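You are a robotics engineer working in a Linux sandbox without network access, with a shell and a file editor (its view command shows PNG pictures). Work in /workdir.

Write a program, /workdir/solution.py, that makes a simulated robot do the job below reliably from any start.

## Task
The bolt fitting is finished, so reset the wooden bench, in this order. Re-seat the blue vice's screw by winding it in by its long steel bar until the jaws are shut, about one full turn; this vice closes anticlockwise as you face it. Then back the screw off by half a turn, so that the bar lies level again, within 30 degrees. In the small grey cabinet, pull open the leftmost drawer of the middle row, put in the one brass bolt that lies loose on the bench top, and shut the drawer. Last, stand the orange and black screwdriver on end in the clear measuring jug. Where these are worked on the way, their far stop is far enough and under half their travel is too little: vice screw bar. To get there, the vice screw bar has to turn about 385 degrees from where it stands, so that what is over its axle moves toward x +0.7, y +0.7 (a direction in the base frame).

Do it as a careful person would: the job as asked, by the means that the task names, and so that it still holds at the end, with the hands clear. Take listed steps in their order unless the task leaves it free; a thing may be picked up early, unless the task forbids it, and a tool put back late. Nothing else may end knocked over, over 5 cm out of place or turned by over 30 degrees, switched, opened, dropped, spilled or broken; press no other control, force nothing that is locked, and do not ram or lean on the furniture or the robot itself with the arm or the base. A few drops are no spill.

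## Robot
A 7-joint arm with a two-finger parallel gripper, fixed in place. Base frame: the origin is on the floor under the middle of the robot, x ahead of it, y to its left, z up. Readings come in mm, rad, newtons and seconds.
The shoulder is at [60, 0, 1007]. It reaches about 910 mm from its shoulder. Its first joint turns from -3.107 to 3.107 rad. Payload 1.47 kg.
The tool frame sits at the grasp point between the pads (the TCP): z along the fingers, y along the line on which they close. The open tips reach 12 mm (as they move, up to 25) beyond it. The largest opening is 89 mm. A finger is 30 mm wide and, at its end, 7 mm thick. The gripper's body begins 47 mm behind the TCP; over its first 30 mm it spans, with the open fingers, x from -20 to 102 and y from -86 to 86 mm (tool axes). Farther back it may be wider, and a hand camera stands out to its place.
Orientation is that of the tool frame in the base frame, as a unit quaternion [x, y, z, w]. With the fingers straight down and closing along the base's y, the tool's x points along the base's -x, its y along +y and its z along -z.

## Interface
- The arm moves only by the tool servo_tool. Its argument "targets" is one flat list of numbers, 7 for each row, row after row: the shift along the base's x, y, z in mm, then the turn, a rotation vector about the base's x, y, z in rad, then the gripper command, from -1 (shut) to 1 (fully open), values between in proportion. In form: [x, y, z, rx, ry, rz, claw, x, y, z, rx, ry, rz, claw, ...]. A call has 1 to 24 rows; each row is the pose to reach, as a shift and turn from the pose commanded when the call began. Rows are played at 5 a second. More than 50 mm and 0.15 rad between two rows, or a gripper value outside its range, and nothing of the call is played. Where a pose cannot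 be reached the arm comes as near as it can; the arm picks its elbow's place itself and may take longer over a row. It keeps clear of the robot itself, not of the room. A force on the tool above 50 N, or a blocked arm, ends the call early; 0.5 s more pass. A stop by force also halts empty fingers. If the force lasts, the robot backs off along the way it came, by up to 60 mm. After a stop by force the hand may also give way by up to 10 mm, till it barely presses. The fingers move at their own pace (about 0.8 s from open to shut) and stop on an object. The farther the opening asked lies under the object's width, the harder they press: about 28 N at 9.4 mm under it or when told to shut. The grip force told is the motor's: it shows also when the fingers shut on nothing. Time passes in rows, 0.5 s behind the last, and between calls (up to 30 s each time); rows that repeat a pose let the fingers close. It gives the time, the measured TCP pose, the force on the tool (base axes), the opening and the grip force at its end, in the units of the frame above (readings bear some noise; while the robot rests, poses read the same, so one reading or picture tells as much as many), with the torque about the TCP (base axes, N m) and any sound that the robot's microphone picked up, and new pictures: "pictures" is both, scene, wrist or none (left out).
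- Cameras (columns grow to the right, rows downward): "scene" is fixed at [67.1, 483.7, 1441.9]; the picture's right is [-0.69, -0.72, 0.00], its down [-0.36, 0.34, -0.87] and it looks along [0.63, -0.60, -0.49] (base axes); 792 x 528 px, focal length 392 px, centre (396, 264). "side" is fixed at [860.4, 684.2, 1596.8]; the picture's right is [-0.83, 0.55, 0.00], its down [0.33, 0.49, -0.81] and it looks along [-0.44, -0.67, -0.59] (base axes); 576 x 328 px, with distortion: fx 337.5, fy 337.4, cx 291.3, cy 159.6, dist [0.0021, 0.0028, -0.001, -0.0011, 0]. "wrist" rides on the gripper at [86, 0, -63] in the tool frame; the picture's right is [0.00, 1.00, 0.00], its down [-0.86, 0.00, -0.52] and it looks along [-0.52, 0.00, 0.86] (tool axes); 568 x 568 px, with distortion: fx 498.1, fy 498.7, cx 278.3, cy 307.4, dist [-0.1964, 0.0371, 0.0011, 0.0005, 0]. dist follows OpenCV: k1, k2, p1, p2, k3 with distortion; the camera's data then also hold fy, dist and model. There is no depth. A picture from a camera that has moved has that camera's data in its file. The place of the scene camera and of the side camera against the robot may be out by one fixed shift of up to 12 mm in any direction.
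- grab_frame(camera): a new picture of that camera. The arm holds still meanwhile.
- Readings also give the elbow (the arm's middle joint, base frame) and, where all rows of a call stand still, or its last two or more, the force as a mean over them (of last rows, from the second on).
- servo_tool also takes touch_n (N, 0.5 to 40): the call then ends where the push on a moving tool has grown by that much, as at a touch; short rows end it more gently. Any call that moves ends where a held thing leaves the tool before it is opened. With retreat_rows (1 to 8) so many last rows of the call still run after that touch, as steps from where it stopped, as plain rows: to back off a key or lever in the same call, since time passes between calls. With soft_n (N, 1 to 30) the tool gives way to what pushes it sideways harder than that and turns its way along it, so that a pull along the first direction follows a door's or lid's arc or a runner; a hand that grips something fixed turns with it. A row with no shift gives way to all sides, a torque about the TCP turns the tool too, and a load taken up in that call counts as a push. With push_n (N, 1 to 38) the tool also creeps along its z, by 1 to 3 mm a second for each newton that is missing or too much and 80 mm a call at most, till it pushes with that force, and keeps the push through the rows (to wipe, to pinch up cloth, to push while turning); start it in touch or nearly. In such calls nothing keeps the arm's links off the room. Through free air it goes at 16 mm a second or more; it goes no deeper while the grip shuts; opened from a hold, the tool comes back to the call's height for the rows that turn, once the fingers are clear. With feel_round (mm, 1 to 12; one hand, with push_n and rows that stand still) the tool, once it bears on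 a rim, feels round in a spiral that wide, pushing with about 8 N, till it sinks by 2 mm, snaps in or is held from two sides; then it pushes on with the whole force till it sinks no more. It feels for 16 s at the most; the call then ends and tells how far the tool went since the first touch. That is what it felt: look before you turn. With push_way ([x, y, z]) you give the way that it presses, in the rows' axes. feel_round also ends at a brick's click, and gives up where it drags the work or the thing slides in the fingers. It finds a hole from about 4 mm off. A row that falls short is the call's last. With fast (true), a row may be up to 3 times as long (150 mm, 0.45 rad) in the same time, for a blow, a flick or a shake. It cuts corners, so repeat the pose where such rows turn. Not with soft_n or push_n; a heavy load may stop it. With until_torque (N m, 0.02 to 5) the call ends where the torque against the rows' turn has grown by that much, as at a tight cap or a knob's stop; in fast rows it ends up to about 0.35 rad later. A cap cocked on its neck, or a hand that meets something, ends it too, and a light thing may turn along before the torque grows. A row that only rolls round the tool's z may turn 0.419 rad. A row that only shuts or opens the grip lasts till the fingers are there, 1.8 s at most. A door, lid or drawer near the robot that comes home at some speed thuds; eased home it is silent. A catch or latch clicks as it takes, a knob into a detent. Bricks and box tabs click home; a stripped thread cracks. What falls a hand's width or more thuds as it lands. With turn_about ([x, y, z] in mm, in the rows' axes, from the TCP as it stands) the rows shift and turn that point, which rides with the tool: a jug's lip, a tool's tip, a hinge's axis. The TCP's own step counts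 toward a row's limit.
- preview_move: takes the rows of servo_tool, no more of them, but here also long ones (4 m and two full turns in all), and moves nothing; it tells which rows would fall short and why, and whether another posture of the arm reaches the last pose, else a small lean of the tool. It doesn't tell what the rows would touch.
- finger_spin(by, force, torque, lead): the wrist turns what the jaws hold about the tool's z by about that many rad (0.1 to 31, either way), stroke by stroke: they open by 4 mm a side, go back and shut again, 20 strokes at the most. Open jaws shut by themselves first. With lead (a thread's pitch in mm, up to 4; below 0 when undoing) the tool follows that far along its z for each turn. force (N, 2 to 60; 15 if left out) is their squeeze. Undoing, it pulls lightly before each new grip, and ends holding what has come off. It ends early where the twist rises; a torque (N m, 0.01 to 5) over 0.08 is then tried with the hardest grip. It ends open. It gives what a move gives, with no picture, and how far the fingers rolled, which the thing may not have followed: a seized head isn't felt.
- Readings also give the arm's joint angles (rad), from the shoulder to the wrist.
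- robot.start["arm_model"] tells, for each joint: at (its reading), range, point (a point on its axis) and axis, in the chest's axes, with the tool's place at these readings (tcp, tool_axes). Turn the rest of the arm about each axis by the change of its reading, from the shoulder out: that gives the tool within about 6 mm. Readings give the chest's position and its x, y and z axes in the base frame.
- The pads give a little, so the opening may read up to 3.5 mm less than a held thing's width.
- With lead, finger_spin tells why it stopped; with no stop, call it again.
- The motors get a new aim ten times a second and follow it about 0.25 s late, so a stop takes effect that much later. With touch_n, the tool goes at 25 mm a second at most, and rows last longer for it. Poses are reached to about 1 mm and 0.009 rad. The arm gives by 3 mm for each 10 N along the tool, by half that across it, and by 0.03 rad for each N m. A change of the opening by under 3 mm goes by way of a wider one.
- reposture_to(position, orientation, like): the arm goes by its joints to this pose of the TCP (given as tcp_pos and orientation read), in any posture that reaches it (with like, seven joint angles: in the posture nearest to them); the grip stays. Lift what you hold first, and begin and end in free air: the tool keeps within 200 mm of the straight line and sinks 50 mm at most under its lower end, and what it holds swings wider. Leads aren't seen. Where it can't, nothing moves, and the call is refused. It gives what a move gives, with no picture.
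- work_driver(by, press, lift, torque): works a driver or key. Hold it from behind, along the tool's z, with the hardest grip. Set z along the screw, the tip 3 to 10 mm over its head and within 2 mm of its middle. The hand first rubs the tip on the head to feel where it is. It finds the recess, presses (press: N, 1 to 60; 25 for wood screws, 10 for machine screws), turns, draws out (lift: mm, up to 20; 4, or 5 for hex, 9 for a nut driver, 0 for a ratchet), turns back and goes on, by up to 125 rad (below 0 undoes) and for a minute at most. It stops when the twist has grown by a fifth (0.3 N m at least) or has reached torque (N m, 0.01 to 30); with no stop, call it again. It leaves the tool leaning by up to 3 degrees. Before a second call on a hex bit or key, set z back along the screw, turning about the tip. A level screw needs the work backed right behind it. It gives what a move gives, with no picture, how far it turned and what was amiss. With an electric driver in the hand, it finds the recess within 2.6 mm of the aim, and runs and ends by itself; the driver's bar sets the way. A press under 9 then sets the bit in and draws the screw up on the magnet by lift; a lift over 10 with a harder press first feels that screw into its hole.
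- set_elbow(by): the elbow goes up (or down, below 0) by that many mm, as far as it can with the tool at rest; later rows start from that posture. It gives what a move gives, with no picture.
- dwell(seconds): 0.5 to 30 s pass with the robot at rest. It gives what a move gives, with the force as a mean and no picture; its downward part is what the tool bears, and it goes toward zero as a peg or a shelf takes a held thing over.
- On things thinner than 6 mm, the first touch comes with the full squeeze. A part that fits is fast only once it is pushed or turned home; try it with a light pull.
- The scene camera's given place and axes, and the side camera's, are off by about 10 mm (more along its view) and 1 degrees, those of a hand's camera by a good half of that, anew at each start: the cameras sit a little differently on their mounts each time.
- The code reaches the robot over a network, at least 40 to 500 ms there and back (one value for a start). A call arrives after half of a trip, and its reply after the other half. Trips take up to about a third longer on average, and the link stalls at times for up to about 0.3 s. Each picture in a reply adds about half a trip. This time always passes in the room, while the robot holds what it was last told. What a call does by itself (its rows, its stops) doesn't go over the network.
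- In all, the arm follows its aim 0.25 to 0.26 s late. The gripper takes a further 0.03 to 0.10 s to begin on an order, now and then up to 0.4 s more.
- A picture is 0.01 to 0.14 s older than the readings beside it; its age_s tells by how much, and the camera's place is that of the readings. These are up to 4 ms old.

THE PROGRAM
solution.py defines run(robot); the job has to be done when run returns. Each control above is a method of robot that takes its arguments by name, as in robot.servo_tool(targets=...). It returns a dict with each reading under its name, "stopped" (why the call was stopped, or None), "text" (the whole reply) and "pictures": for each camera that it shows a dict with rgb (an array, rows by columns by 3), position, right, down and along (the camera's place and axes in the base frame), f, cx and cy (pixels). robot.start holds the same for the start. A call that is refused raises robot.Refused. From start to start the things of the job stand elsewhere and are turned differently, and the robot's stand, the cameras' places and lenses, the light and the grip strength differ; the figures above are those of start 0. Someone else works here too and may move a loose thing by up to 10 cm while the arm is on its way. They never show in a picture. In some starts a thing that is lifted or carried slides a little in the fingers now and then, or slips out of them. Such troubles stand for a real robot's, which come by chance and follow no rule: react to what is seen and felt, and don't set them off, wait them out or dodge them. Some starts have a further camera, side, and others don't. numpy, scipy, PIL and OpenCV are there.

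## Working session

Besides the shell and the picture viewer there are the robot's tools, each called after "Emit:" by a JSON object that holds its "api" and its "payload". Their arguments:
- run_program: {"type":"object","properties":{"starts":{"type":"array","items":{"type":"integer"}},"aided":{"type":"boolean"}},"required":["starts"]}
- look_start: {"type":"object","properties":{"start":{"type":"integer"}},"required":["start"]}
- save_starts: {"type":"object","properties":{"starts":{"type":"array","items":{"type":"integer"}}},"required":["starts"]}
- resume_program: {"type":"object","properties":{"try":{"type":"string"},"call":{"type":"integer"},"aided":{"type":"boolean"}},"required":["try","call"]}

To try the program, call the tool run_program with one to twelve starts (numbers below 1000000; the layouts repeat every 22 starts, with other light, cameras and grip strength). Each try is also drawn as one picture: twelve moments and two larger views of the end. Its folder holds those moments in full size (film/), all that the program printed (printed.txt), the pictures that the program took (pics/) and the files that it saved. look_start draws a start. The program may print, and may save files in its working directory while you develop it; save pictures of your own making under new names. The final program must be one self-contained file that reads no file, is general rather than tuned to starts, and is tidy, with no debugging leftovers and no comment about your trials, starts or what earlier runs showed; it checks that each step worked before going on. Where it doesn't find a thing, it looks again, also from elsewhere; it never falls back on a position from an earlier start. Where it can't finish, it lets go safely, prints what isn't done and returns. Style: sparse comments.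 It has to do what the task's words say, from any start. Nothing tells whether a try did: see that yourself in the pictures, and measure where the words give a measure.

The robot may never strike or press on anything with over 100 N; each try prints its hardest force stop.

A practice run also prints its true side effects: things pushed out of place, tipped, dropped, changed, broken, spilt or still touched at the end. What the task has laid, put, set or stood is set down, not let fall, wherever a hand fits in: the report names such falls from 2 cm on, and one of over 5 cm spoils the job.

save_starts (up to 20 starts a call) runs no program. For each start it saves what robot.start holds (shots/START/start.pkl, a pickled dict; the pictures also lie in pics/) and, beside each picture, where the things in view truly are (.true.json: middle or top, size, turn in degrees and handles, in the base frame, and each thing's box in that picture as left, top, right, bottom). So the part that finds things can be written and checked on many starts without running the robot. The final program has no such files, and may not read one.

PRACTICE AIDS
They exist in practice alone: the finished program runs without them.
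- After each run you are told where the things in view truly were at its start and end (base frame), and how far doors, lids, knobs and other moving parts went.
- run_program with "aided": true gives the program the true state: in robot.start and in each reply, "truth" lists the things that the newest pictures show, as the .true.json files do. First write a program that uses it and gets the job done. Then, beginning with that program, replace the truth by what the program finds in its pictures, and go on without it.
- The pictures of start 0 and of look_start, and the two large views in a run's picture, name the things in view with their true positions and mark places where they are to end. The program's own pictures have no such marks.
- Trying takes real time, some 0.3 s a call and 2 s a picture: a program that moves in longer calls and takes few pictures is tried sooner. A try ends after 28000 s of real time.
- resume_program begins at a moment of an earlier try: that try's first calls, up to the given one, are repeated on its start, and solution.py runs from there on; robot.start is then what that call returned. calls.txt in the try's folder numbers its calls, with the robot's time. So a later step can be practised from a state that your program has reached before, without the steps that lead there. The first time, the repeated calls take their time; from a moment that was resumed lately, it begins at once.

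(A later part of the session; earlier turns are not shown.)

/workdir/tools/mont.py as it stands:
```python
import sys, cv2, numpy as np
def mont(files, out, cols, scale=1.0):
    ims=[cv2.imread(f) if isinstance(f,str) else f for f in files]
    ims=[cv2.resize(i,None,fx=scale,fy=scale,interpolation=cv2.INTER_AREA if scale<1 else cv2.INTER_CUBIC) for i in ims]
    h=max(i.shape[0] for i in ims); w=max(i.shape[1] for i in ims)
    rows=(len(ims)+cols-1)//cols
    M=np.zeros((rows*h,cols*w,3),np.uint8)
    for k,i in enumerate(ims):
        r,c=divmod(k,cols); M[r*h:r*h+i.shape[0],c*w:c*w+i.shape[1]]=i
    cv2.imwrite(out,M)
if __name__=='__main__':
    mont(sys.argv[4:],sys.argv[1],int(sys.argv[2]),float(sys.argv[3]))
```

View /workdir/view/a.png

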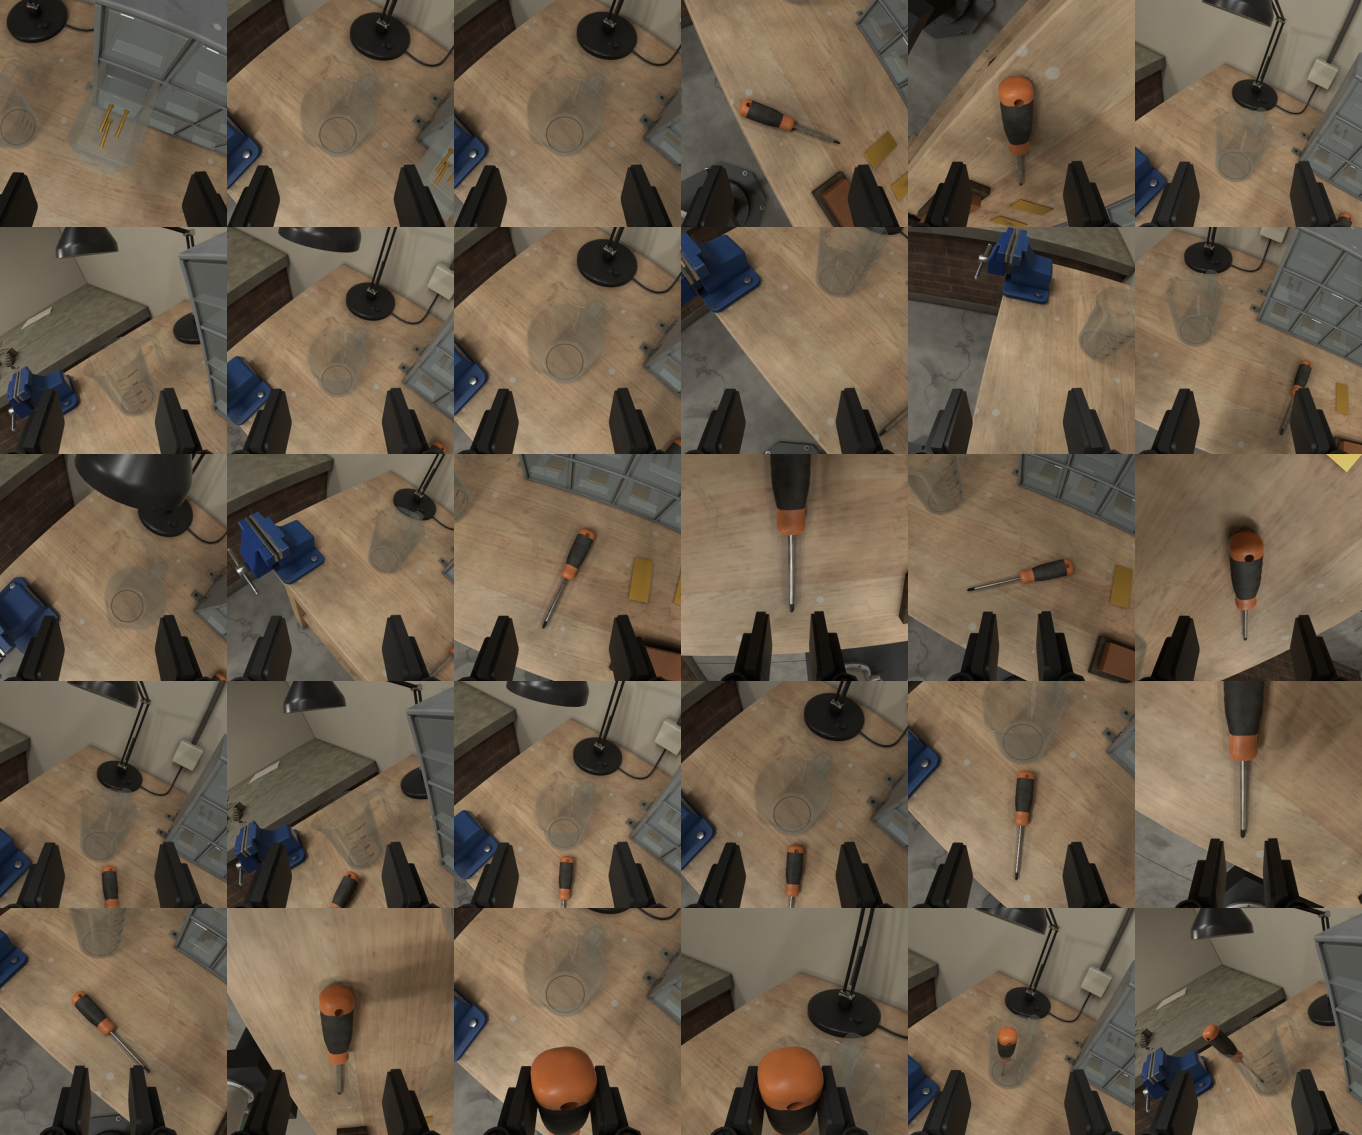

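View /workdir/view/b.png

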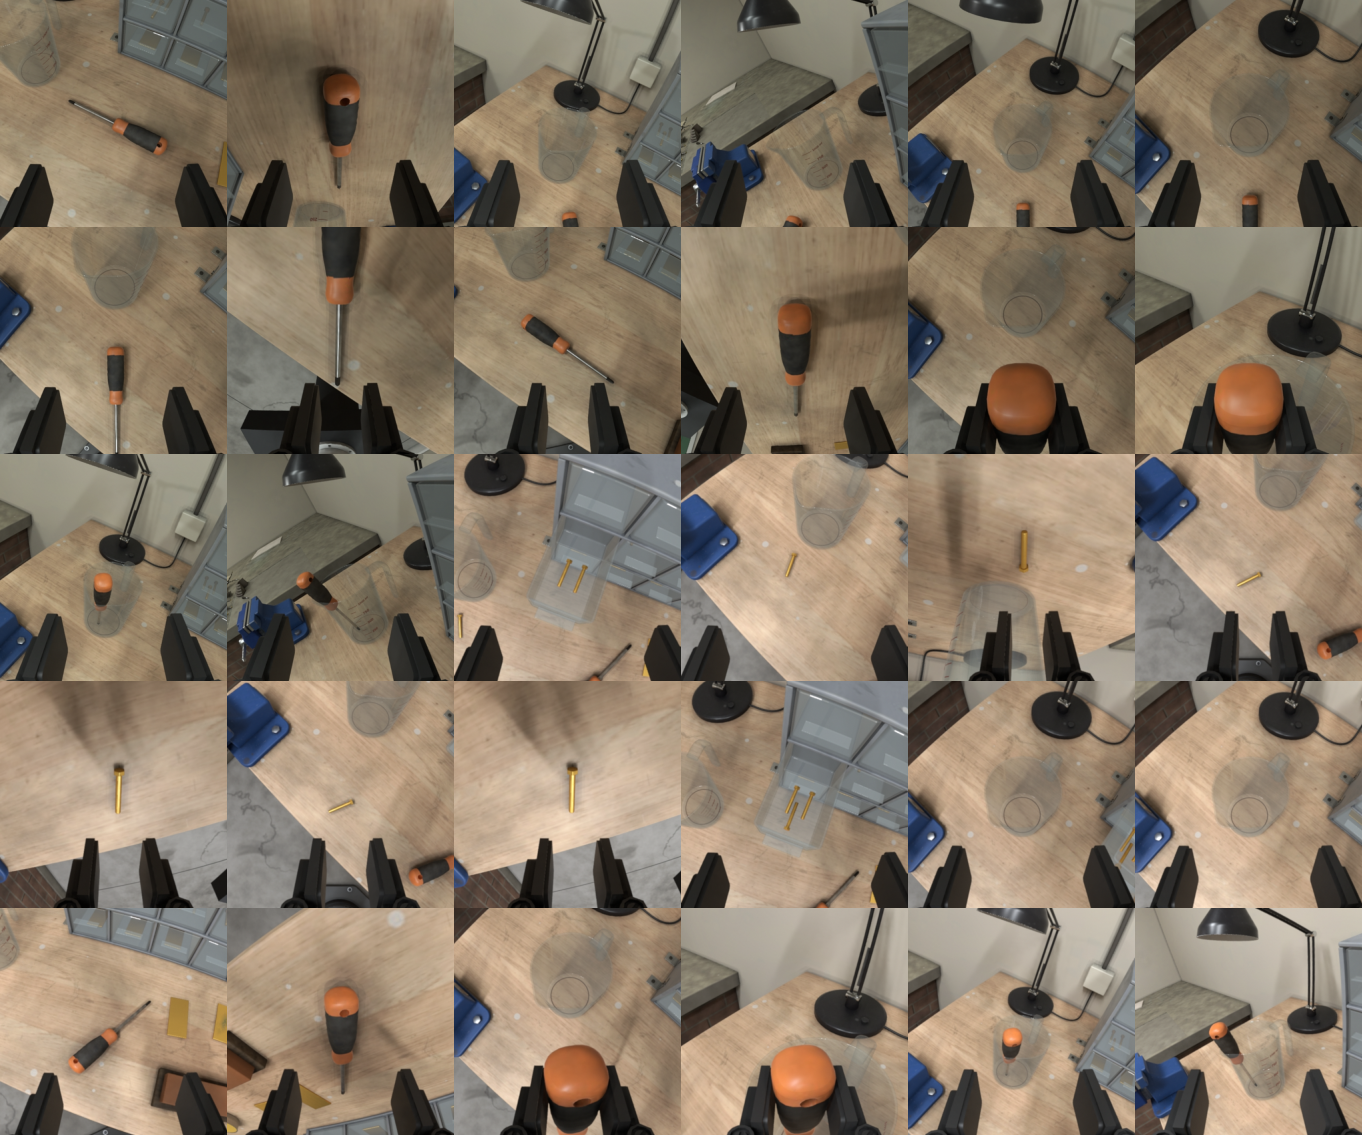

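Emit:
{"api": "run_program", "payload": {"starts": [444,449,450,453,454]}}

```text
start 444: the program ran to its end; ended at 316 s after 180 calls; force stops 0; side effects: none; picture: runs/043_start444/film.png
truly, at the start (base frame, mm): vice screw bar middle [673.0, 303.0, 886.0], turned to 385.0 degrees (shut 0.0, open 200.0); middle left small parts cabinet drawer middle [777.0, -330.0, 977.0], slid to 0.0 (shut 0.0, open 125.0); brass bolt middle [668.0, -3.0, 844.0], turned -45.0 degrees; middle left small parts cabinet drawer inside top [778.0, -331.0, 949.0], turned -135.0 degrees; cross screwdriver middle [661.0, -148.0, 855.0], turned -75.0 degrees; measuring jug middle [795.0, -74.0, 912.0], turned -45.0 degrees; vice jaw middle [726.0, 250.0, 910.0], slid to 6.4 (shut 0.0, open 80.0)
truly, at the end (base frame, mm): vice screw bar middle [675.0, 301.0, 886.0], turned to 181.7 degrees (shut 0.0, open 200.0); middle left small parts cabinet drawer middle [777.0, -330.0, 977.0], slid to -0.0 (shut 0.0, open 125.0); brass bolt middle [754.0, -312.0, 953.0], turned -48.0 degrees; middle left small parts cabinet drawer inside top [778.0, -331.0, 949.0], turned -135.0 degrees; cross screwdriver middle [754.0, -35.0, 942.0], turned -33.0 degrees; measuring jug middle [795.0, -74.0, 912.0], turned -45.0 degrees; top second small parts cabinet drawer middle [708.0, -399.0, 1074.0], slid to 0.0 (shut 0.0, open 125.0); top left small parts cabinet drawer middle [777.0, -330.0, 1074.0], slid to 0.0 (shut 0.0, open 125.0); middle second small parts cabinet drawer middle [708.0, -399.0, 977.0], slid to 0.0 (shut 0.0, open 125.0); blank brass plaque middle [458.0, -359.0, 841.0], turned -37.0 degrees; top third small parts cabinet drawer middle [640.0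, -468.0, 1074.0], slid to 0.0 (shut 0.0, open 125.0); brass bolt middle [782.0, -319.0, 953.0], turned -47.0 degrees; middle third small parts cabinet drawer middle [640.0, -468.0, 977.0], slid to 0.0 (shut 0.0, open 125.0); orange oilstone middle [289.0, -331.0, 859.0], turned -41.0 degrees; bottom second small parts cabinet drawer middle [708.0, -399.0, 880.0], slid to 0.0 (shut 0.0, open 125.0); bottom left small parts cabinet drawer middle [777.0, -330.0, 880.0], slid to 0.0 (shut 0.0, open 125.0)
truly, parts that move: vice screw bar turns from 0 (shut) to 200 (open) degrees: 385 at the start, -0 to 385 on the way, 181.7 at the end; middle left small parts cabinet drawer slides from 0 (shut) to 125 (open) mm: 0 at the start, 0 to 122.8 on the way, -0 at the end; vice jaw slides from 0 (shut) to 80 (open) mm: 6.4 at the start, -0 to 6.4 on the way, 3 at the end; top third small parts cabinet drawer slides from 0 (shut) to 125 (open) mm: 0 at the start, 0 to 0 on the way, 0 at the end; top second small parts cabinet drawer slides from 0 (shut) to 125 (open) mm: 0 at the start, 0 to 0 on the way, 0 at the end; top right small parts cabinet drawer slides from 0 (shut) to 125 (open) mm: 0 at the start, 0 to 0 on the way, 0 at the end; top left small parts cabinet drawer slides from 0 (shut) to 125 (open) mm: 0 at the start, 0 to 0 on the way, 0 at the end; calico polishing mop turns from 0 (shut) to 360 (open) degrees: 0 at the start, 0 to 0 on the way, 0 at the end
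Done: the bench is reset.

start 449: the program ran to its end; ended at 387 s after 223 calls; force stops 0; side effects: none; picture: runs/043_start449/film.png
truly, at the start (base frame, mm): vice screw bar middle [637.0, 268.0, 886.0], turned to 385.0 degrees (shut 0.0, open 200.0); middle left small parts cabinet drawer middle [742.0, -366.0, 977.0], slid to 0.0 (shut 0.0, open 125.0); brass bolt middle [632.0, -38.0, 844.0], turned -45.0 degrees; middle left small parts cabinet drawer inside top [743.0, -367.0, 949.0], turned -135.0 degrees; cross screwdriver middle [557.0, -333.0, 855.0], turned -137.0 degrees; measuring jug middle [760.0, -109.0, 912.0], turned -45.0 degrees; orange oilstone middle [253.0, -366.0, 859.0], turned -41.0 degrees
truly, at the end (base frame, mm): vice screw bar middle [640.0, 266.0, 886.0], turned to 182.8 degrees (shut 0.0, open 200.0); middle left small parts cabinet drawer middle [742.0, -366.0, 977.0], slid to -0.0 (shut 0.0, open 125.0); brass bolt middle [723.0, -343.0, 953.0], turned -43.0 degrees; middle left small parts cabinet drawer inside top [743.0, -367.0, 949.0], turned -135.0 degrees; cross screwdriver middle [723.0, -65.0, 944.0], turned -18.0 degrees; measuring jug middle [760.0, -109.0, 912.0], turned -45.0 degrees; top left small parts cabinet drawer middle [742.0, -366.0, 1074.0], slid to 0.0 (shut 0.0, open 125.0); top second small parts cabinet drawer middle [673.0, -434.0, 1074.0], slid to 0.0 (shut 0.0, open 125.0); blank brass plaque middle [423.0, -394.0, 841.0], turned -37.0 degrees; middle second small parts cabinet drawer middle [673.0, -434.0, 977.0], slid to 0.0 (shut 0.0, open 125.0); top third small parts cabinet drawer middle [605.0, -503.0, 1074.0], slid to 0.0 (shut 0.0, open 125.0);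 brass bolt middle [747.0, -354.0, 953.0], turned -47.0 degrees; middle third small parts cabinet drawer middle [605.0, -503.0, 977.0], slid to 0.0 (shut 0.0, open 125.0); orange oilstone middle [253.0, -366.0, 859.0], turned -41.0 degrees; bottom left small parts cabinet drawer middle [742.0, -366.0, 880.0], slid to 0.0 (shut 0.0, open 125.0); bottom second small parts cabinet drawer middle [673.0, -434.0, 880.0], slid to 0.0 (shut 0.0, open 125.0)
truly, parts that move: vice screw bar turns from 0 (shut) to 200 (open) degrees: 385 at the start, -0 to 385 on the way, 182.8 at the end; middle left small parts cabinet drawer slides from 0 (shut) to 125 (open) mm: 0 at the start, 0 to 120.1 on the way, -0 at the end; calico polishing mop turns from 0 (shut) to 360 (open) degrees: 0 at the start, 0 to 0 on the way, 0 at the end; top right small parts cabinet drawer slides from 0 (shut) to 125 (open) mm: 0 at the start, 0 to 0 on the way, 0 at the end; top third small parts cabinet drawer slides from 0 (shut) to 125 (open) mm: 0 at the start, 0 to 0 on the way, 0 at the end; top second small parts cabinet drawer slides from 0 (shut) to 125 (open) mm: 0 at the start, 0 to 0 on the way, 0 at the end; top left small parts cabinet drawer slides from 0 (shut) to 125 (open) mm: 0 at the start, 0 to 0 on the way, 0 at the end; middle second small parts cabinet drawer slides from 0 (shut) to 125 (open) mm: 0 at the start, 0 to 0 on the way, 0 at the end
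Done: the bench is reset.

start 450: the program ran to its end; ended at 373 s after 179 calls; force stops 0; side effects: none; picture: runs/043_start450/film.png
truly, at the start (base frame, mm): vice screw bar middle [602.0, 303.0, 886.0], turned to 385.0 degrees (shut 0.0, open 200.0); middle left small parts cabinet drawer middle [706.0, -330.0, 977.0], slid to 0.0 (shut 0.0, open 125.0); brass bolt middle [597.0, -3.0, 844.0], turned -45.0 degrees; middle left small parts cabinet drawer inside top [707.0, -331.0, 949.0], turned -135.0 degrees; cross screwdriver middle [394.0, -204.0, 855.0], turned -15.0 degrees; measuring jug middle [725.0, -74.0, 912.0], turned -45.0 degrees
truly, at the end (base frame, mm): vice screw bar middle [604.0, 301.0, 886.0], turned to 183.4 degrees (shut 0.0, open 200.0); middle left small parts cabinet drawer middle [706.0, -330.0, 977.0], slid to -0.0 (shut 0.0, open 125.0); brass bolt middle [682.0, -302.0, 953.0], turned -45.0 degrees; cross screwdriver middle [681.0, -34.0, 944.0], turned -40.0 degrees; measuring jug middle [725.0, -74.0, 912.0], turned -45.0 degrees; top second small parts cabinet drawer middle [638.0, -399.0, 1074.0], slid to 0.0 (shut 0.0, open 125.0); top left small parts cabinet drawer middle [706.0, -330.0, 1074.0], slid to 0.0 (shut 0.0, open 125.0); top third small parts cabinet drawer middle [569.0, -468.0, 1074.0], slid to 0.0 (shut 0.0, open 125.0); middle second small parts cabinet drawer middle [638.0, -399.0, 977.0], slid to 0.0 (shut 0.0, open 125.0); middle third small parts cabinet drawer middle [569.0, -468.0, 977.0], slid to 0.0 (shut 0.0, open 125.0); top right small parts cabinet drawer middle [501.0, -536.0, 1074.0], slid to 0.0 (shut 0.0, open 125.0); blank brass plaque middle [388.0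, -359.0, 841.0], turned -37.0 degrees; bottom second small parts cabinet drawer middle [638.0, -399.0, 880.0], slid to 0.0 (shut 0.0, open 125.0); bottom left small parts cabinet drawer middle [706.0, -330.0, 880.0], slid to 0.0 (shut 0.0, open 125.0); middle right small parts cabinet drawer middle [501.0, -536.0, 977.0], slid to 0.0 (shut 0.0, open 125.0); bottom third small parts cabinet drawer middle [569.0, -468.0, 880.0], slid to 0.0 (shut 0.0, open 125.0)
truly, parts that move: vice screw bar turns from 0 (shut) to 200 (open) degrees: 385 at the start, -0 to 385 on the way, 183.4 at the end; middle left small parts cabinet drawer slides from 0 (shut) to 125 (open) mm: 0 at the start, 0 to 120.3 on the way, -0 at the end; top right small parts cabinet drawer slides from 0 (shut) to 125 (open) mm: 0 at the start, 0 to 0 on the way, 0 at the end; calico polishing mop turns from 0 (shut) to 360 (open) degrees: 0 at the start, 0 to 0 on the way, 0 at the end; top third small parts cabinet drawer slides from 0 (shut) to 125 (open) mm: 0 at the start, 0 to 0 on the way, 0 at the end; top second small parts cabinet drawer slides from 0 (shut) to 125 (open) mm: 0 at the start, 0 to 0 on the way, 0 at the end; middle right small parts cabinet drawer slides from 0 (shut) to 125 (open) mm: 0 at the start, 0 to 0 on the way, 0 at the end; top left small parts cabinet drawer slides from 0 (shut) to 125 (open) mm: 0 at the start, 0 to 0 on the way, 0 at the end
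Done: the bench is reset.

start 453: the program ran to its end; ended at 343 s after 184 calls; force stops 0; side effects: none; picture: runs/043_start453/film.png
truly, at the start (base frame, mm): vice screw bar middle [602.0, 303.0, 886.0], turned to 385.0 degrees (shut 0.0, open 200.0); middle left small parts cabinet drawer middle [706.0, -330.0, 977.0], slid to 0.0 (shut 0.0, open 125.0); brass bolt middle [597.0, -3.0, 844.0], turned -45.0 degrees; cross screwdriver middle [450.0, -149.0, 855.0], turned 103.0 degrees; measuring jug middle [725.0, -74.0, 912.0], turned -45.0 degrees
truly, at the end (base frame, mm): vice screw bar middle [604.0, 301.0, 886.0], turned to 181.5 degrees (shut 0.0, open 200.0); middle left small parts cabinet drawer middle [706.0, -330.0, 977.0], slid to -0.0 (shut 0.0, open 125.0); brass bolt middle [681.0, -306.0, 953.0], turned -45.0 degrees; cross screwdriver middle [682.0, -34.0, 943.0], turned -39.0 degrees; measuring jug middle [725.0, -74.0, 912.0], turned -45.0 degrees; top second small parts cabinet drawer middle [638.0, -399.0, 1074.0], slid to 0.0 (shut 0.0, open 125.0); top left small parts cabinet drawer middle [706.0, -330.0, 1074.0], slid to 0.0 (shut 0.0, open 125.0); top third small parts cabinet drawer middle [569.0, -468.0, 1074.0], slid to 0.0 (shut 0.0, open 125.0); middle second small parts cabinet drawer middle [638.0, -399.0, 977.0], slid to 0.0 (shut 0.0, open 125.0); middle third small parts cabinet drawer middle [569.0, -468.0, 977.0], slid to 0.0 (shut 0.0, open 125.0); brass bolt middle [574.0, -456.0, 953.0], turned -47.0 degrees; top right small parts cabinet drawer middle [501.0, -536.0, 1074.0], slid to 0.0 (shut 0.0, open 125.0); blank brass plaque middle [388.0, -359.0, 841.0], turned -37.0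 degrees; bottom second small parts cabinet drawer middle [638.0, -399.0, 880.0], slid to 0.0 (shut 0.0, open 125.0); bottom left small parts cabinet drawer middle [706.0, -330.0, 880.0], slid to 0.0 (shut 0.0, open 125.0); middle right small parts cabinet drawer middle [501.0, -536.0, 977.0], slid to 0.0 (shut 0.0, open 125.0)
truly, parts that move: vice screw bar turns from 0 (shut) to 200 (open) degrees: 385 at the start, -0 to 385 on the way, 181.5 at the end; middle left small parts cabinet drawer slides from 0 (shut) to 125 (open) mm: 0 at the start, 0 to 121.5 on the way, -0 at the end; top second small parts cabinet drawer slides from 0 (shut) to 125 (open) mm: 0 at the start, 0 to 0 on the way, 0 at the end; top third small parts cabinet drawer slides from 0 (shut) to 125 (open) mm: 0 at the start, 0 to 0 on the way, 0 at the end; top left small parts cabinet drawer slides from 0 (shut) to 125 (open) mm: 0 at the start, 0 to 0 on the way, 0 at the end; top right small parts cabinet drawer slides from 0 (shut) to 125 (open) mm: 0 at the start, 0 to 0 on the way, 0 at the end; calico polishing mop turns from 0 (shut) to 360 (open) degrees: 0 at the start, 0 to 0 on the way, 0 at the end; polisher switch turns from 0 (shut) to 90 (open) degrees: 0 at the start, 0 to 0 on the way, 0 at the end
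Done: the bench is reset.

start 454: the program ran to its end; ended at 327 s after 188 calls; force stops 0; side effects: none; picture: runs/043_start454/film.png
truly, at the start (base frame, mm): vice screw bar middle [567.0, 339.0, 886.0], turned to 385.0 degrees (shut 0.0, open 200.0); middle left small parts cabinet drawer middle [671.0, -295.0, 977.0], slid to 0.0 (shut 0.0, open 125.0); brass bolt middle [562.0, 33.0, 844.0], turned -45.0 degrees; cross screwdriver middle [613.0, -112.0, 855.0], turned 132.0 degrees; measuring jug middle [689.0, -38.0, 912.0], turned -45.0 degrees
truly, at the end (base frame, mm): vice screw bar middle [569.0, 336.0, 886.0], turned to 183.6 degrees (shut 0.0, open 200.0); middle left small parts cabinet drawer middle [671.0, -295.0, 977.0], slid to -0.0 (shut 0.0, open 125.0); brass bolt middle [643.0, -270.0, 953.0], turned -43.0 degrees; cross screwdriver middle [646.0, -1.0, 944.0], turned -43.0 degrees; measuring jug middle [689.0, -38.0, 912.0], turned -45.0 degrees; top second small parts cabinet drawer middle [602.0, -364.0, 1074.0], slid to 0.0 (shut 0.0, open 125.0); top left small parts cabinet drawer middle [671.0, -295.0, 1074.0], slid to 0.0 (shut 0.0, open 125.0); top third small parts cabinet drawer middle [534.0, -432.0, 1074.0], slid to 0.0 (shut 0.0, open 125.0); middle second small parts cabinet drawer middle [602.0, -364.0, 977.0], slid to 0.0 (shut 0.0, open 125.0); middle third small parts cabinet drawer middle [534.0, -432.0, 977.0], slid to 0.0 (shut 0.0, open 125.0); top right small parts cabinet drawer middle [465.0, -501.0, 1074.0], slid to 0.0 (shut 0.0, open 125.0); blank brass plaque middle [352.0, -324.0, 841.0], turned -37.0 degrees; bottom second small parts cabinet drawer middle [602.0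, -364.0, 880.0], slid to 0.0 (shut 0.0, open 125.0); bottom left small parts cabinet drawer middle [671.0, -295.0, 880.0], slid to 0.0 (shut 0.0, open 125.0); middle right small parts cabinet drawer middle [465.0, -501.0, 977.0], slid to 0.0 (shut 0.0, open 125.0); bottom third small parts cabinet drawer middle [534.0, -432.0, 880.0], slid to 0.0 (shut 0.0, open 125.0)
truly, parts that move: vice screw bar turns from 0 (shut) to 200 (open) degrees: 385 at the start, -0 to 385 on the way, 183.6 at the end; middle left small parts cabinet drawer slides from 0 (shut) to 125 (open) mm: 0 at the start, 0 to 120.1 on the way, -0 at the end; top third small parts cabinet drawer slides from 0 (shut) to 125 (open) mm: 0 at the start, 0 to 0 on the way, 0 at the end; top second small parts cabinet drawer slides from 0 (shut) to 125 (open) mm: 0 at the start, 0 to 0 on the way, 0 at the end; top right small parts cabinet drawer slides from 0 (shut) to 125 (open) mm: 0 at the start, 0 to 0 on the way, 0 at the end; top left small parts cabinet drawer slides from 0 (shut) to 125 (open) mm: 0 at the start, 0 to 0 on the way, 0 at the end; middle third small parts cabinet drawer slides from 0 (shut) to 125 (open) mm: 0 at the start, 0 to 0 on the way, 0 at the end; middle right small parts cabinet drawer slides from 0 (shut) to 125 (open) mm: 0 at the start, 0 to 0 on the way, 0 at the end
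Done: the bench is reset.
```

Emit:
{"api": "run_program", "payload": {"starts": [456,458,459,460,461]}}

```text
start 456: the program ran to its end; ended at 354 s after 185 calls; force stops 0; side effects: none; picture: runs/044_start456/film.png
truly, at the start (base frame, mm): vice screw bar middle [567.0, 339.0, 886.0], turned to 385.0 degrees (shut 0.0, open 200.0); middle left small parts cabinet drawer middle [671.0, -295.0, 977.0], slid to 0.0 (shut 0.0, open 125.0); brass bolt middle [562.0, 33.0, 844.0], turned -45.0 degrees; cross screwdriver middle [394.0, -138.0, 855.0], turned -25.0 degrees; measuring jug middle [689.0, -38.0, 912.0], turned -45.0 degrees; vice jaw middle [619.0, 286.0, 910.0], slid to 6.4 (shut 0.0, open 80.0)
truly, at the end (base frame, mm): vice screw bar middle [569.0, 336.0, 886.0], turned to 183.9 degrees (shut 0.0, open 200.0); middle left small parts cabinet drawer middle [671.0, -295.0, 977.0], slid to -0.0 (shut 0.0, open 125.0); brass bolt middle [644.0, -270.0, 953.0], turned -42.0 degrees; cross screwdriver middle [647.0, 1.0, 943.0], turned -47.0 degrees; measuring jug middle [689.0, -38.0, 912.0], turned -45.0 degrees; top second small parts cabinet drawer middle [602.0, -364.0, 1074.0], slid to 0.0 (shut 0.0, open 125.0); top left small parts cabinet drawer middle [671.0, -295.0, 1074.0], slid to 0.0 (shut 0.0, open 125.0); top third small parts cabinet drawer middle [534.0, -432.0, 1074.0], slid to 0.0 (shut 0.0, open 125.0); middle second small parts cabinet drawer middle [602.0, -364.0, 977.0], slid to 0.0 (shut 0.0, open 125.0); middle third small parts cabinet drawer middle [534.0, -432.0, 977.0], slid to 0.0 (shut 0.0, open 125.0); top right small parts cabinet drawer middle [465.0, -501.0, 1074.0], slid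 to 0.0 (shut 0.0, open 125.0); blank brass plaque middle [352.0, -324.0, 841.0], turned -37.0 degrees; bottom second small parts cabinet drawer middle [602.0, -364.0, 880.0], slid to 0.0 (shut 0.0, open 125.0); bottom left small parts cabinet drawer middle [671.0, -295.0, 880.0], slid to 0.0 (shut 0.0, open 125.0); middle right small parts cabinet drawer middle [465.0, -501.0, 977.0], slid to 0.0 (shut 0.0, open 125.0); bottom third small parts cabinet drawer middle [534.0, -432.0, 880.0], slid to 0.0 (shut 0.0, open 125.0)
truly, parts that move: vice screw bar turns from 0 (shut) to 200 (open) degrees: 385 at the start, -0 to 385 on the way, 183.9 at the end; middle left small parts cabinet drawer slides from 0 (shut) to 125 (open) mm: 0 at the start, 0 to 119.9 on the way, -0 at the end; vice jaw slides from 0 (shut) to 80 (open) mm: 6.4 at the start, -0 to 6.4 on the way, 3.1 at the end; top left small parts cabinet drawer slides from 0 (shut) to 125 (open) mm: 0 at the start, 0 to 0 on the way, 0 at the end; top second small parts cabinet drawer slides from 0 (shut) to 125 (open) mm: 0 at the start, 0 to 0 on the way, 0 at the end; top third small parts cabinet drawer slides from 0 (shut) to 125 (open) mm: 0 at the start, 0 to 0 on the way, 0 at the end; top right small parts cabinet drawer slides from 0 (shut) to 125 (open) mm: 0 at the start, 0 to 0 on the way, 0 at the end; middle second small parts cabinet drawer slides from 0 (shut) to 125 (open) mm: 0 at the start, 0 to 0 on the way, 0 at the end
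Done: the bench is reset.

start 458: the program ran to its end; ended at 332 s after 190 calls; force stops 0; side effects: none; picture: runs/044_start458/film.png
truly, at the start (base frame, mm): vice screw bar middle [637.0, 268.0, 886.0], turned to 385.0 degrees (shut 0.0, open 200.0); middle left small parts cabinet drawer middle [742.0, -366.0, 977.0], slid to 0.0 (shut 0.0, open 125.0); brass bolt middle [632.0, -38.0, 844.0], turned -45.0 degrees; cross screwdriver middle [621.0, -204.0, 855.0], turned 123.0 degrees; measuring jug middle [760.0, -109.0, 912.0], turned -45.0 degrees
truly, at the end (base frame, mm): vice screw bar middle [640.0, 265.0, 886.0], turned to 181.3 degrees (shut 0.0, open 200.0); middle left small parts cabinet drawer middle [742.0, -366.0, 977.0], slid to -0.0 (shut 0.0, open 125.0); brass bolt middle [717.0, -341.0, 953.0], turned -44.0 degrees; middle left small parts cabinet drawer inside top [742.0, -367.0, 949.0], turned -135.0 degrees; cross screwdriver middle [669.0, -117.0, 943.0], turned -42.0 degrees; measuring jug middle [712.0, -157.0, 912.0], turned -45.0 degrees; top second small parts cabinet drawer middle [673.0, -435.0, 1074.0], slid to 0.0 (shut 0.0, open 125.0); top left small parts cabinet drawer middle [742.0, -366.0, 1074.0], slid to 0.0 (shut 0.0, open 125.0); top third small parts cabinet drawer middle [604.0, -503.0, 1074.0], slid to 0.0 (shut 0.0, open 125.0); blank brass plaque middle [423.0, -395.0, 841.0], turned -37.0 degrees; middle second small parts cabinet drawer middle [673.0, -435.0, 977.0], slid to 0.0 (shut 0.0, open 125.0); brass bolt middle [678.0, -423.0, 953.0], turned -47.0 degrees; middle third small parts cabinet drawer middle [604.0, -503.0, 977.0], slid to 0.0 (shut 0.0, open 125.0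); brass bolt middle [727.0, -375.0, 953.0], turned -47.0 degrees; orange oilstone middle [253.0, -366.0, 859.0], turned -41.0 degrees; brass bolt middle [747.0, -355.0, 953.0], turned -47.0 degrees
truly, parts that move: vice screw bar turns from 0 (shut) to 200 (open) degrees: 385 at the start, -0 to 385 on the way, 181.3 at the end; middle left small parts cabinet drawer slides from 0 (shut) to 125 (open) mm: 0 at the start, 0 to 121.2 on the way, -0 at the end; top right small parts cabinet drawer slides from 0 (shut) to 125 (open) mm: 0 at the start, 0 to 0 on the way, 0 at the end; calico polishing mop turns from 0 (shut) to 360 (open) degrees: 0 at the start, 0 to 0 on the way, 0 at the end; top third small parts cabinet drawer slides from 0 (shut) to 125 (open) mm: 0 at the start, 0 to 0 on the way, 0 at the end; top left small parts cabinet drawer slides from 0 (shut) to 125 (open) mm: 0 at the start, 0 to 0 on the way, 0 at the end; top second small parts cabinet drawer slides from 0 (shut) to 125 (open) mm: 0 at the start, 0 to 0 on the way, 0 at the end; middle second small parts cabinet drawer slides from 0 (shut) to 125 (open) mm: 0 at the start, 0 to 0 on the way, 0 at the end
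Done: the bench is reset.

start 459: the program ran to its end; ended at 312 s after 183 calls; force stops 0; side effects: none; picture: runs/044_start459/film.png
truly, at the start (base frame, mm): vice screw bar middle [567.0, 339.0, 886.0], turned to 385.0 degrees (shut 0.0, open 200.0); middle left small parts cabinet drawer middle [671.0, -295.0, 977.0], slid to 0.0 (shut 0.0, open 125.0); brass bolt middle [562.0, 33.0, 844.0], turned -45.0 degrees; middle left small parts cabinet drawer inside top [672.0, -296.0, 949.0], turned -135.0 degrees; cross screwdriver middle [470.0, -213.0, 855.0], turned -168.0 degrees; measuring jug middle [689.0, -38.0, 912.0], turned -45.0 degrees
truly, at the end (base frame, mm): vice screw bar middle [569.0, 336.0, 886.0], turned to 183.0 degrees (shut 0.0, open 200.0); middle left small parts cabinet drawer middle [671.0, -295.0, 977.0], slid to -0.0 (shut 0.0, open 125.0); brass bolt middle [647.0, -269.0, 953.0], turned -42.0 degrees; middle left small parts cabinet drawer inside top [672.0, -296.0, 949.0], turned -135.0 degrees; cross screwdriver middle [648.0, 0.0, 944.0], turned -48.0 degrees; measuring jug middle [689.0, -38.0, 912.0], turned -45.0 degrees; top second small parts cabinet drawer middle [602.0, -364.0, 1074.0], slid to 0.0 (shut 0.0, open 125.0); top left small parts cabinet drawer middle [671.0, -295.0, 1074.0], slid to 0.0 (shut 0.0, open 125.0); top third small parts cabinet drawer middle [534.0, -432.0, 1074.0], slid to 0.0 (shut 0.0, open 125.0); middle second small parts cabinet drawer middle [602.0, -364.0, 977.0], slid to 0.0 (shut 0.0, open 125.0); middle third small parts cabinet drawer middle [534.0, -432.0, 977.0], slid to 0.0 (shut 0.0, open 125.0); brass bolt middle [676.0, -284.0, 953.0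], turned -47.0 degrees; top right small parts cabinet drawer middle [465.0, -501.0, 1074.0], slid to 0.0 (shut 0.0, open 125.0); blank brass plaque middle [352.0, -324.0, 841.0], turned -37.0 degrees; bottom second small parts cabinet drawer middle [602.0, -364.0, 880.0], slid to 0.0 (shut 0.0, open 125.0); bottom left small parts cabinet drawer middle [671.0, -295.0, 880.0], slid to 0.0 (shut 0.0, open 125.0)
truly, parts that move: vice screw bar turns from 0 (shut) to 200 (open) degrees: 385 at the start, -0 to 385 on the way, 183 at the end; middle left small parts cabinet drawer slides from 0 (shut) to 125 (open) mm: 0 at the start, 0 to 120.3 on the way, -0 at the end; top left small parts cabinet drawer slides from 0 (shut) to 125 (open) mm: 0 at the start, 0 to 0 on the way, 0 at the end; top second small parts cabinet drawer slides from 0 (shut) to 125 (open) mm: 0 at the start, 0 to 0 on the way, 0 at the end; top third small parts cabinet drawer slides from 0 (shut) to 125 (open) mm: 0 at the start, 0 to 0 on the way, 0 at the end; top right small parts cabinet drawer slides from 0 (shut) to 125 (open) mm: 0 at the start, 0 to 0 on the way, 0 at the end; middle second small parts cabinet drawer slides from 0 (shut) to 125 (open) mm: 0 at the start, 0 to 0 on the way, 0 at the end; middle third small parts cabinet drawer slides from 0 (shut) to 125 (open) mm: 0 at the start, 0 to 0 on the way, 0 at the end
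Done: the bench is reset.

start 460: the program ran to its end; ended at 316 s after 182 calls; force stops 0; side effects: none; picture: runs/044_start460/film.png
truly, at the start (base frame, mm): vice screw bar middle [161.0, 690.0, 886.0], turned to 385.0 degrees (shut 0.0, open 200.0); middle left small parts cabinet drawer middle [683.0, 315.0, 977.0], slid to 0.0 (shut 0.0, open 125.0); brass bolt middle [374.0, 470.0, 844.0], turned 0.0 degrees; middle left small parts cabinet drawer inside top [684.0, 315.0, 949.0], turned -90.0 degrees; cross screwdriver middle [342.0, 329.0, 855.0], turned 46.0 degrees; measuring jug middle [515.0, 510.0, 912.0], turned 0.0 degrees
truly, at the end (base frame, mm): vice screw bar middle [165.0, 690.0, 886.0], turned to 182.3 degrees (shut 0.0, open 200.0); middle left small parts cabinet drawer middle [683.0, 315.0, 977.0], slid to -0.0 (shut 0.0, open 125.0); brass bolt middle [648.0, 319.0, 953.0], turned 1.0 degrees; cross screwdriver middle [458.0, 507.0, 944.0], turned 8.0 degrees; measuring jug middle [515.0, 510.0, 912.0], turned 0.0 degrees; top second small parts cabinet drawer middle [683.0, 218.0, 1074.0], slid to 0.0 (shut 0.0, open 125.0); top left small parts cabinet drawer middle [683.0, 315.0, 1074.0], slid to 0.0 (shut 0.0, open 125.0); top third small parts cabinet drawer middle [683.0, 121.0, 1074.0], slid to 0.0 (shut 0.0, open 125.0); middle second small parts cabinet drawer middle [683.0, 218.0, 977.0], slid to 0.0 (shut 0.0, open 125.0); blank brass plaque middle [478.0, 70.0, 841.0], turned 8.0 degrees; middle third small parts cabinet drawer middle [683.0, 121.0, 977.0], slid to 0.0 (shut 0.0, open 125.0); top right small parts cabinet drawer middle [683.0, 24.0, 1074.0], slid to 0.0 (shut 0.0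, open 125.0); bottom second small parts cabinet drawer middle [683.0, 218.0, 880.0], slid to 0.0 (shut 0.0, open 125.0); bottom left small parts cabinet drawer middle [683.0, 315.0, 880.0], slid to 0.0 (shut 0.0, open 125.0); middle right small parts cabinet drawer middle [683.0, 24.0, 977.0], slid to 0.0 (shut 0.0, open 125.0); bottom third small parts cabinet drawer middle [683.0, 121.0, 880.0], slid to 0.0 (shut 0.0, open 125.0)
truly, parts that move: vice screw bar turns from 0 (shut) to 200 (open) degrees: 385 at the start, -0 to 385 on the way, 182.3 at the end; middle left small parts cabinet drawer slides from 0 (shut) to 125 (open) mm: 0 at the start, 0 to 120.7 on the way, -0 at the end; top second small parts cabinet drawer slides from 0 (shut) to 125 (open) mm: 0 at the start, 0 to 0 on the way, 0 at the end; top left small parts cabinet drawer slides from 0 (shut) to 125 (open) mm: 0 at the start, 0 to 0 on the way, 0 at the end; top third small parts cabinet drawer slides from 0 (shut) to 125 (open) mm: 0 at the start, 0 to 0 on the way, 0 at the end; top right small parts cabinet drawer slides from 0 (shut) to 125 (open) mm: 0 at the start, 0 to 0 on the way, 0 at the end; middle second small parts cabinet drawer slides from 0 (shut) to 125 (open) mm: 0 at the start, 0 to 0 on the way, 0 at the end; middle right small parts cabinet drawer slides from 0 (shut) to 125 (open) mm: 0 at the start, 0 to 0 on the way, 0 at the end
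Done: the bench is reset.

start 461: the program ran to its end; ended at 440 s after 216 calls; force stops 0; side effects: none; picture: runs/044_start461/film.png
truly, at the start (base frame, mm): vice screw bar middle [637.0, 268.0, 886.0], turned to 385.0 degrees (shut 0.0, open 200.0); middle left small parts cabinet drawer middle [742.0, -366.0, 977.0], slid to 0.0 (shut 0.0, open 125.0); brass bolt middle [632.0, -38.0, 844.0], turned -45.0 degrees; middle left small parts cabinet drawer inside top [743.0, -367.0, 949.0], turned -135.0 degrees; cross screwdriver middle [494.0, -310.0, 855.0], turned 153.0 degrees; measuring jug middle [760.0, -109.0, 912.0], turned -45.0 degrees
truly, at the end (base frame, mm): vice screw bar middle [640.0, 266.0, 886.0], turned to 182.8 degrees (shut 0.0, open 200.0); middle left small parts cabinet drawer middle [742.0, -366.0, 977.0], slid to -0.0 (shut 0.0, open 125.0); brass bolt middle [717.0, -345.0, 953.0], turned -48.0 degrees; middle left small parts cabinet drawer inside top [743.0, -367.0, 949.0], turned -135.0 degrees; cross screwdriver middle [716.0, -70.0, 944.0], turned -39.0 degrees; measuring jug middle [760.0, -109.0, 912.0], turned -45.0 degrees; top left small parts cabinet drawer middle [742.0, -366.0, 1074.0], slid to 0.0 (shut 0.0, open 125.0); top second small parts cabinet drawer middle [673.0, -434.0, 1074.0], slid to 0.0 (shut 0.0, open 125.0); blank brass plaque middle [423.0, -394.0, 841.0], turned -37.0 degrees; middle second small parts cabinet drawer middle [673.0, -434.0, 977.0], slid to 0.0 (shut 0.0, open 125.0); top third small parts cabinet drawer middle [605.0, -503.0, 1074.0], slid to 0.0 (shut 0.0, open 125.0); brass bolt middle [747.0, -355.0, 953.0], turned -47.0 degrees; middle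 third small parts cabinet drawer middle [605.0, -503.0, 977.0], slid to 0.0 (shut 0.0, open 125.0); orange oilstone middle [253.0, -366.0, 859.0], turned -41.0 degrees; bottom left small parts cabinet drawer middle [742.0, -366.0, 880.0], slid to 0.0 (shut 0.0, open 125.0); bottom second small parts cabinet drawer middle [673.0, -434.0, 880.0], slid to 0.0 (shut 0.0, open 125.0)
truly, parts that move: vice screw bar turns from 0 (shut) to 200 (open) degrees: 385 at the start, -0 to 385 on the way, 182.8 at the end; middle left small parts cabinet drawer slides from 0 (shut) to 125 (open) mm: 0 at the start, 0 to 119.4 on the way, -0 at the end; top third small parts cabinet drawer slides from 0 (shut) to 125 (open) mm: 0 at the start, 0 to 0 on the way, 0 at the end; top second small parts cabinet drawer slides from 0 (shut) to 125 (open) mm: 0 at the start, 0 to 0 on the way, 0 at the end; top right small parts cabinet drawer slides from 0 (shut) to 125 (open) mm: 0 at the start, 0 to 0 on the way, 0 at the end; top left small parts cabinet drawer slides from 0 (shut) to 125 (open) mm: 0 at the start, 0 to 0 on the way, 0 at the end; middle second small parts cabinet drawer slides from 0 (shut) to 125 (open) mm: 0 at the start, 0 to 0 on the way, 0 at the end; middle third small parts cabinet drawer slides from 0 (shut) to 125 (open) mm: 0 at the start, 0 to 0 on the way, 0 at the end
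Done: the bench is reset.
```

```bash
cd /workdir && for r in runs/04[1-4]_start*; do printf "%s " $(basename $r | cut -c10-); awk '{c=$4; if($4=="reposture_to")c="r"; if($4=="grab_frame")c="P"; if($4=="servo_tool")c="s"; if($4=="dwell")c="d"; printf "%s",c}' $r/calls.txt | tr -s r | sed 's/^.*ssssssssss\(r*P\)\(.*sssssssr\)/&/' | rev | cut -c1-105 | rev; echo; done | grep -v '^$'; python3 tools/mont.py view/a.png 7 0.33 $(ls runs/044_start458/pics/*_wrist.png | tail -21) $(ls runs/043_start449/pics/*_wrist.png | tail -14) $(ls runs/044_start461/pics/*_wrist.png | tail -14)
```

```text
440 
442 
443 
445 
447 
451 
441 
446 
448 
452 
455 
457 
444 
449 
450 
453 
454 
456 
458 
459 
460 
461 bash: rev: command not found
bash: rev: command not found
bash: rev: command not found
bash: rev: command not found
bash: rev: command not found
bash: rev: command not found
bash: rev: command not found
bash: rev: command not found
bash: rev: command not found
bash: rev: command not found
bash: rev: command not found
bash: rev: command not found
bash: rev: command not found
bash: rev: command not found
bash: rev: command not found
bash: rev: command not found
bash: rev: command not found
bash: rev: command not found
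bash: rev: command not found
bash: rev: command not found
bash: rev: command not found
bash: rev: command not found
bash: rev: command not found
bash: rev: command not found
bash: rev: command not found
bash: rev: command not found
bash: rev: command not found
bash: rev: command not found
bash: rev: command not found
bash: rev: command not found
bash: rev: command not found
bash: rev: command not found
bash: rev: command not found
bash: rev: command not found
bash: rev: command not found
bash: rev: command not found
bash: rev: command not found
bash: rev: command not found
bash: rev: command not found
bash: rev: command not found
bash: rev: command not found
bash: rev: command not found
bash: rev: command not found
bash: rev: command not found
```

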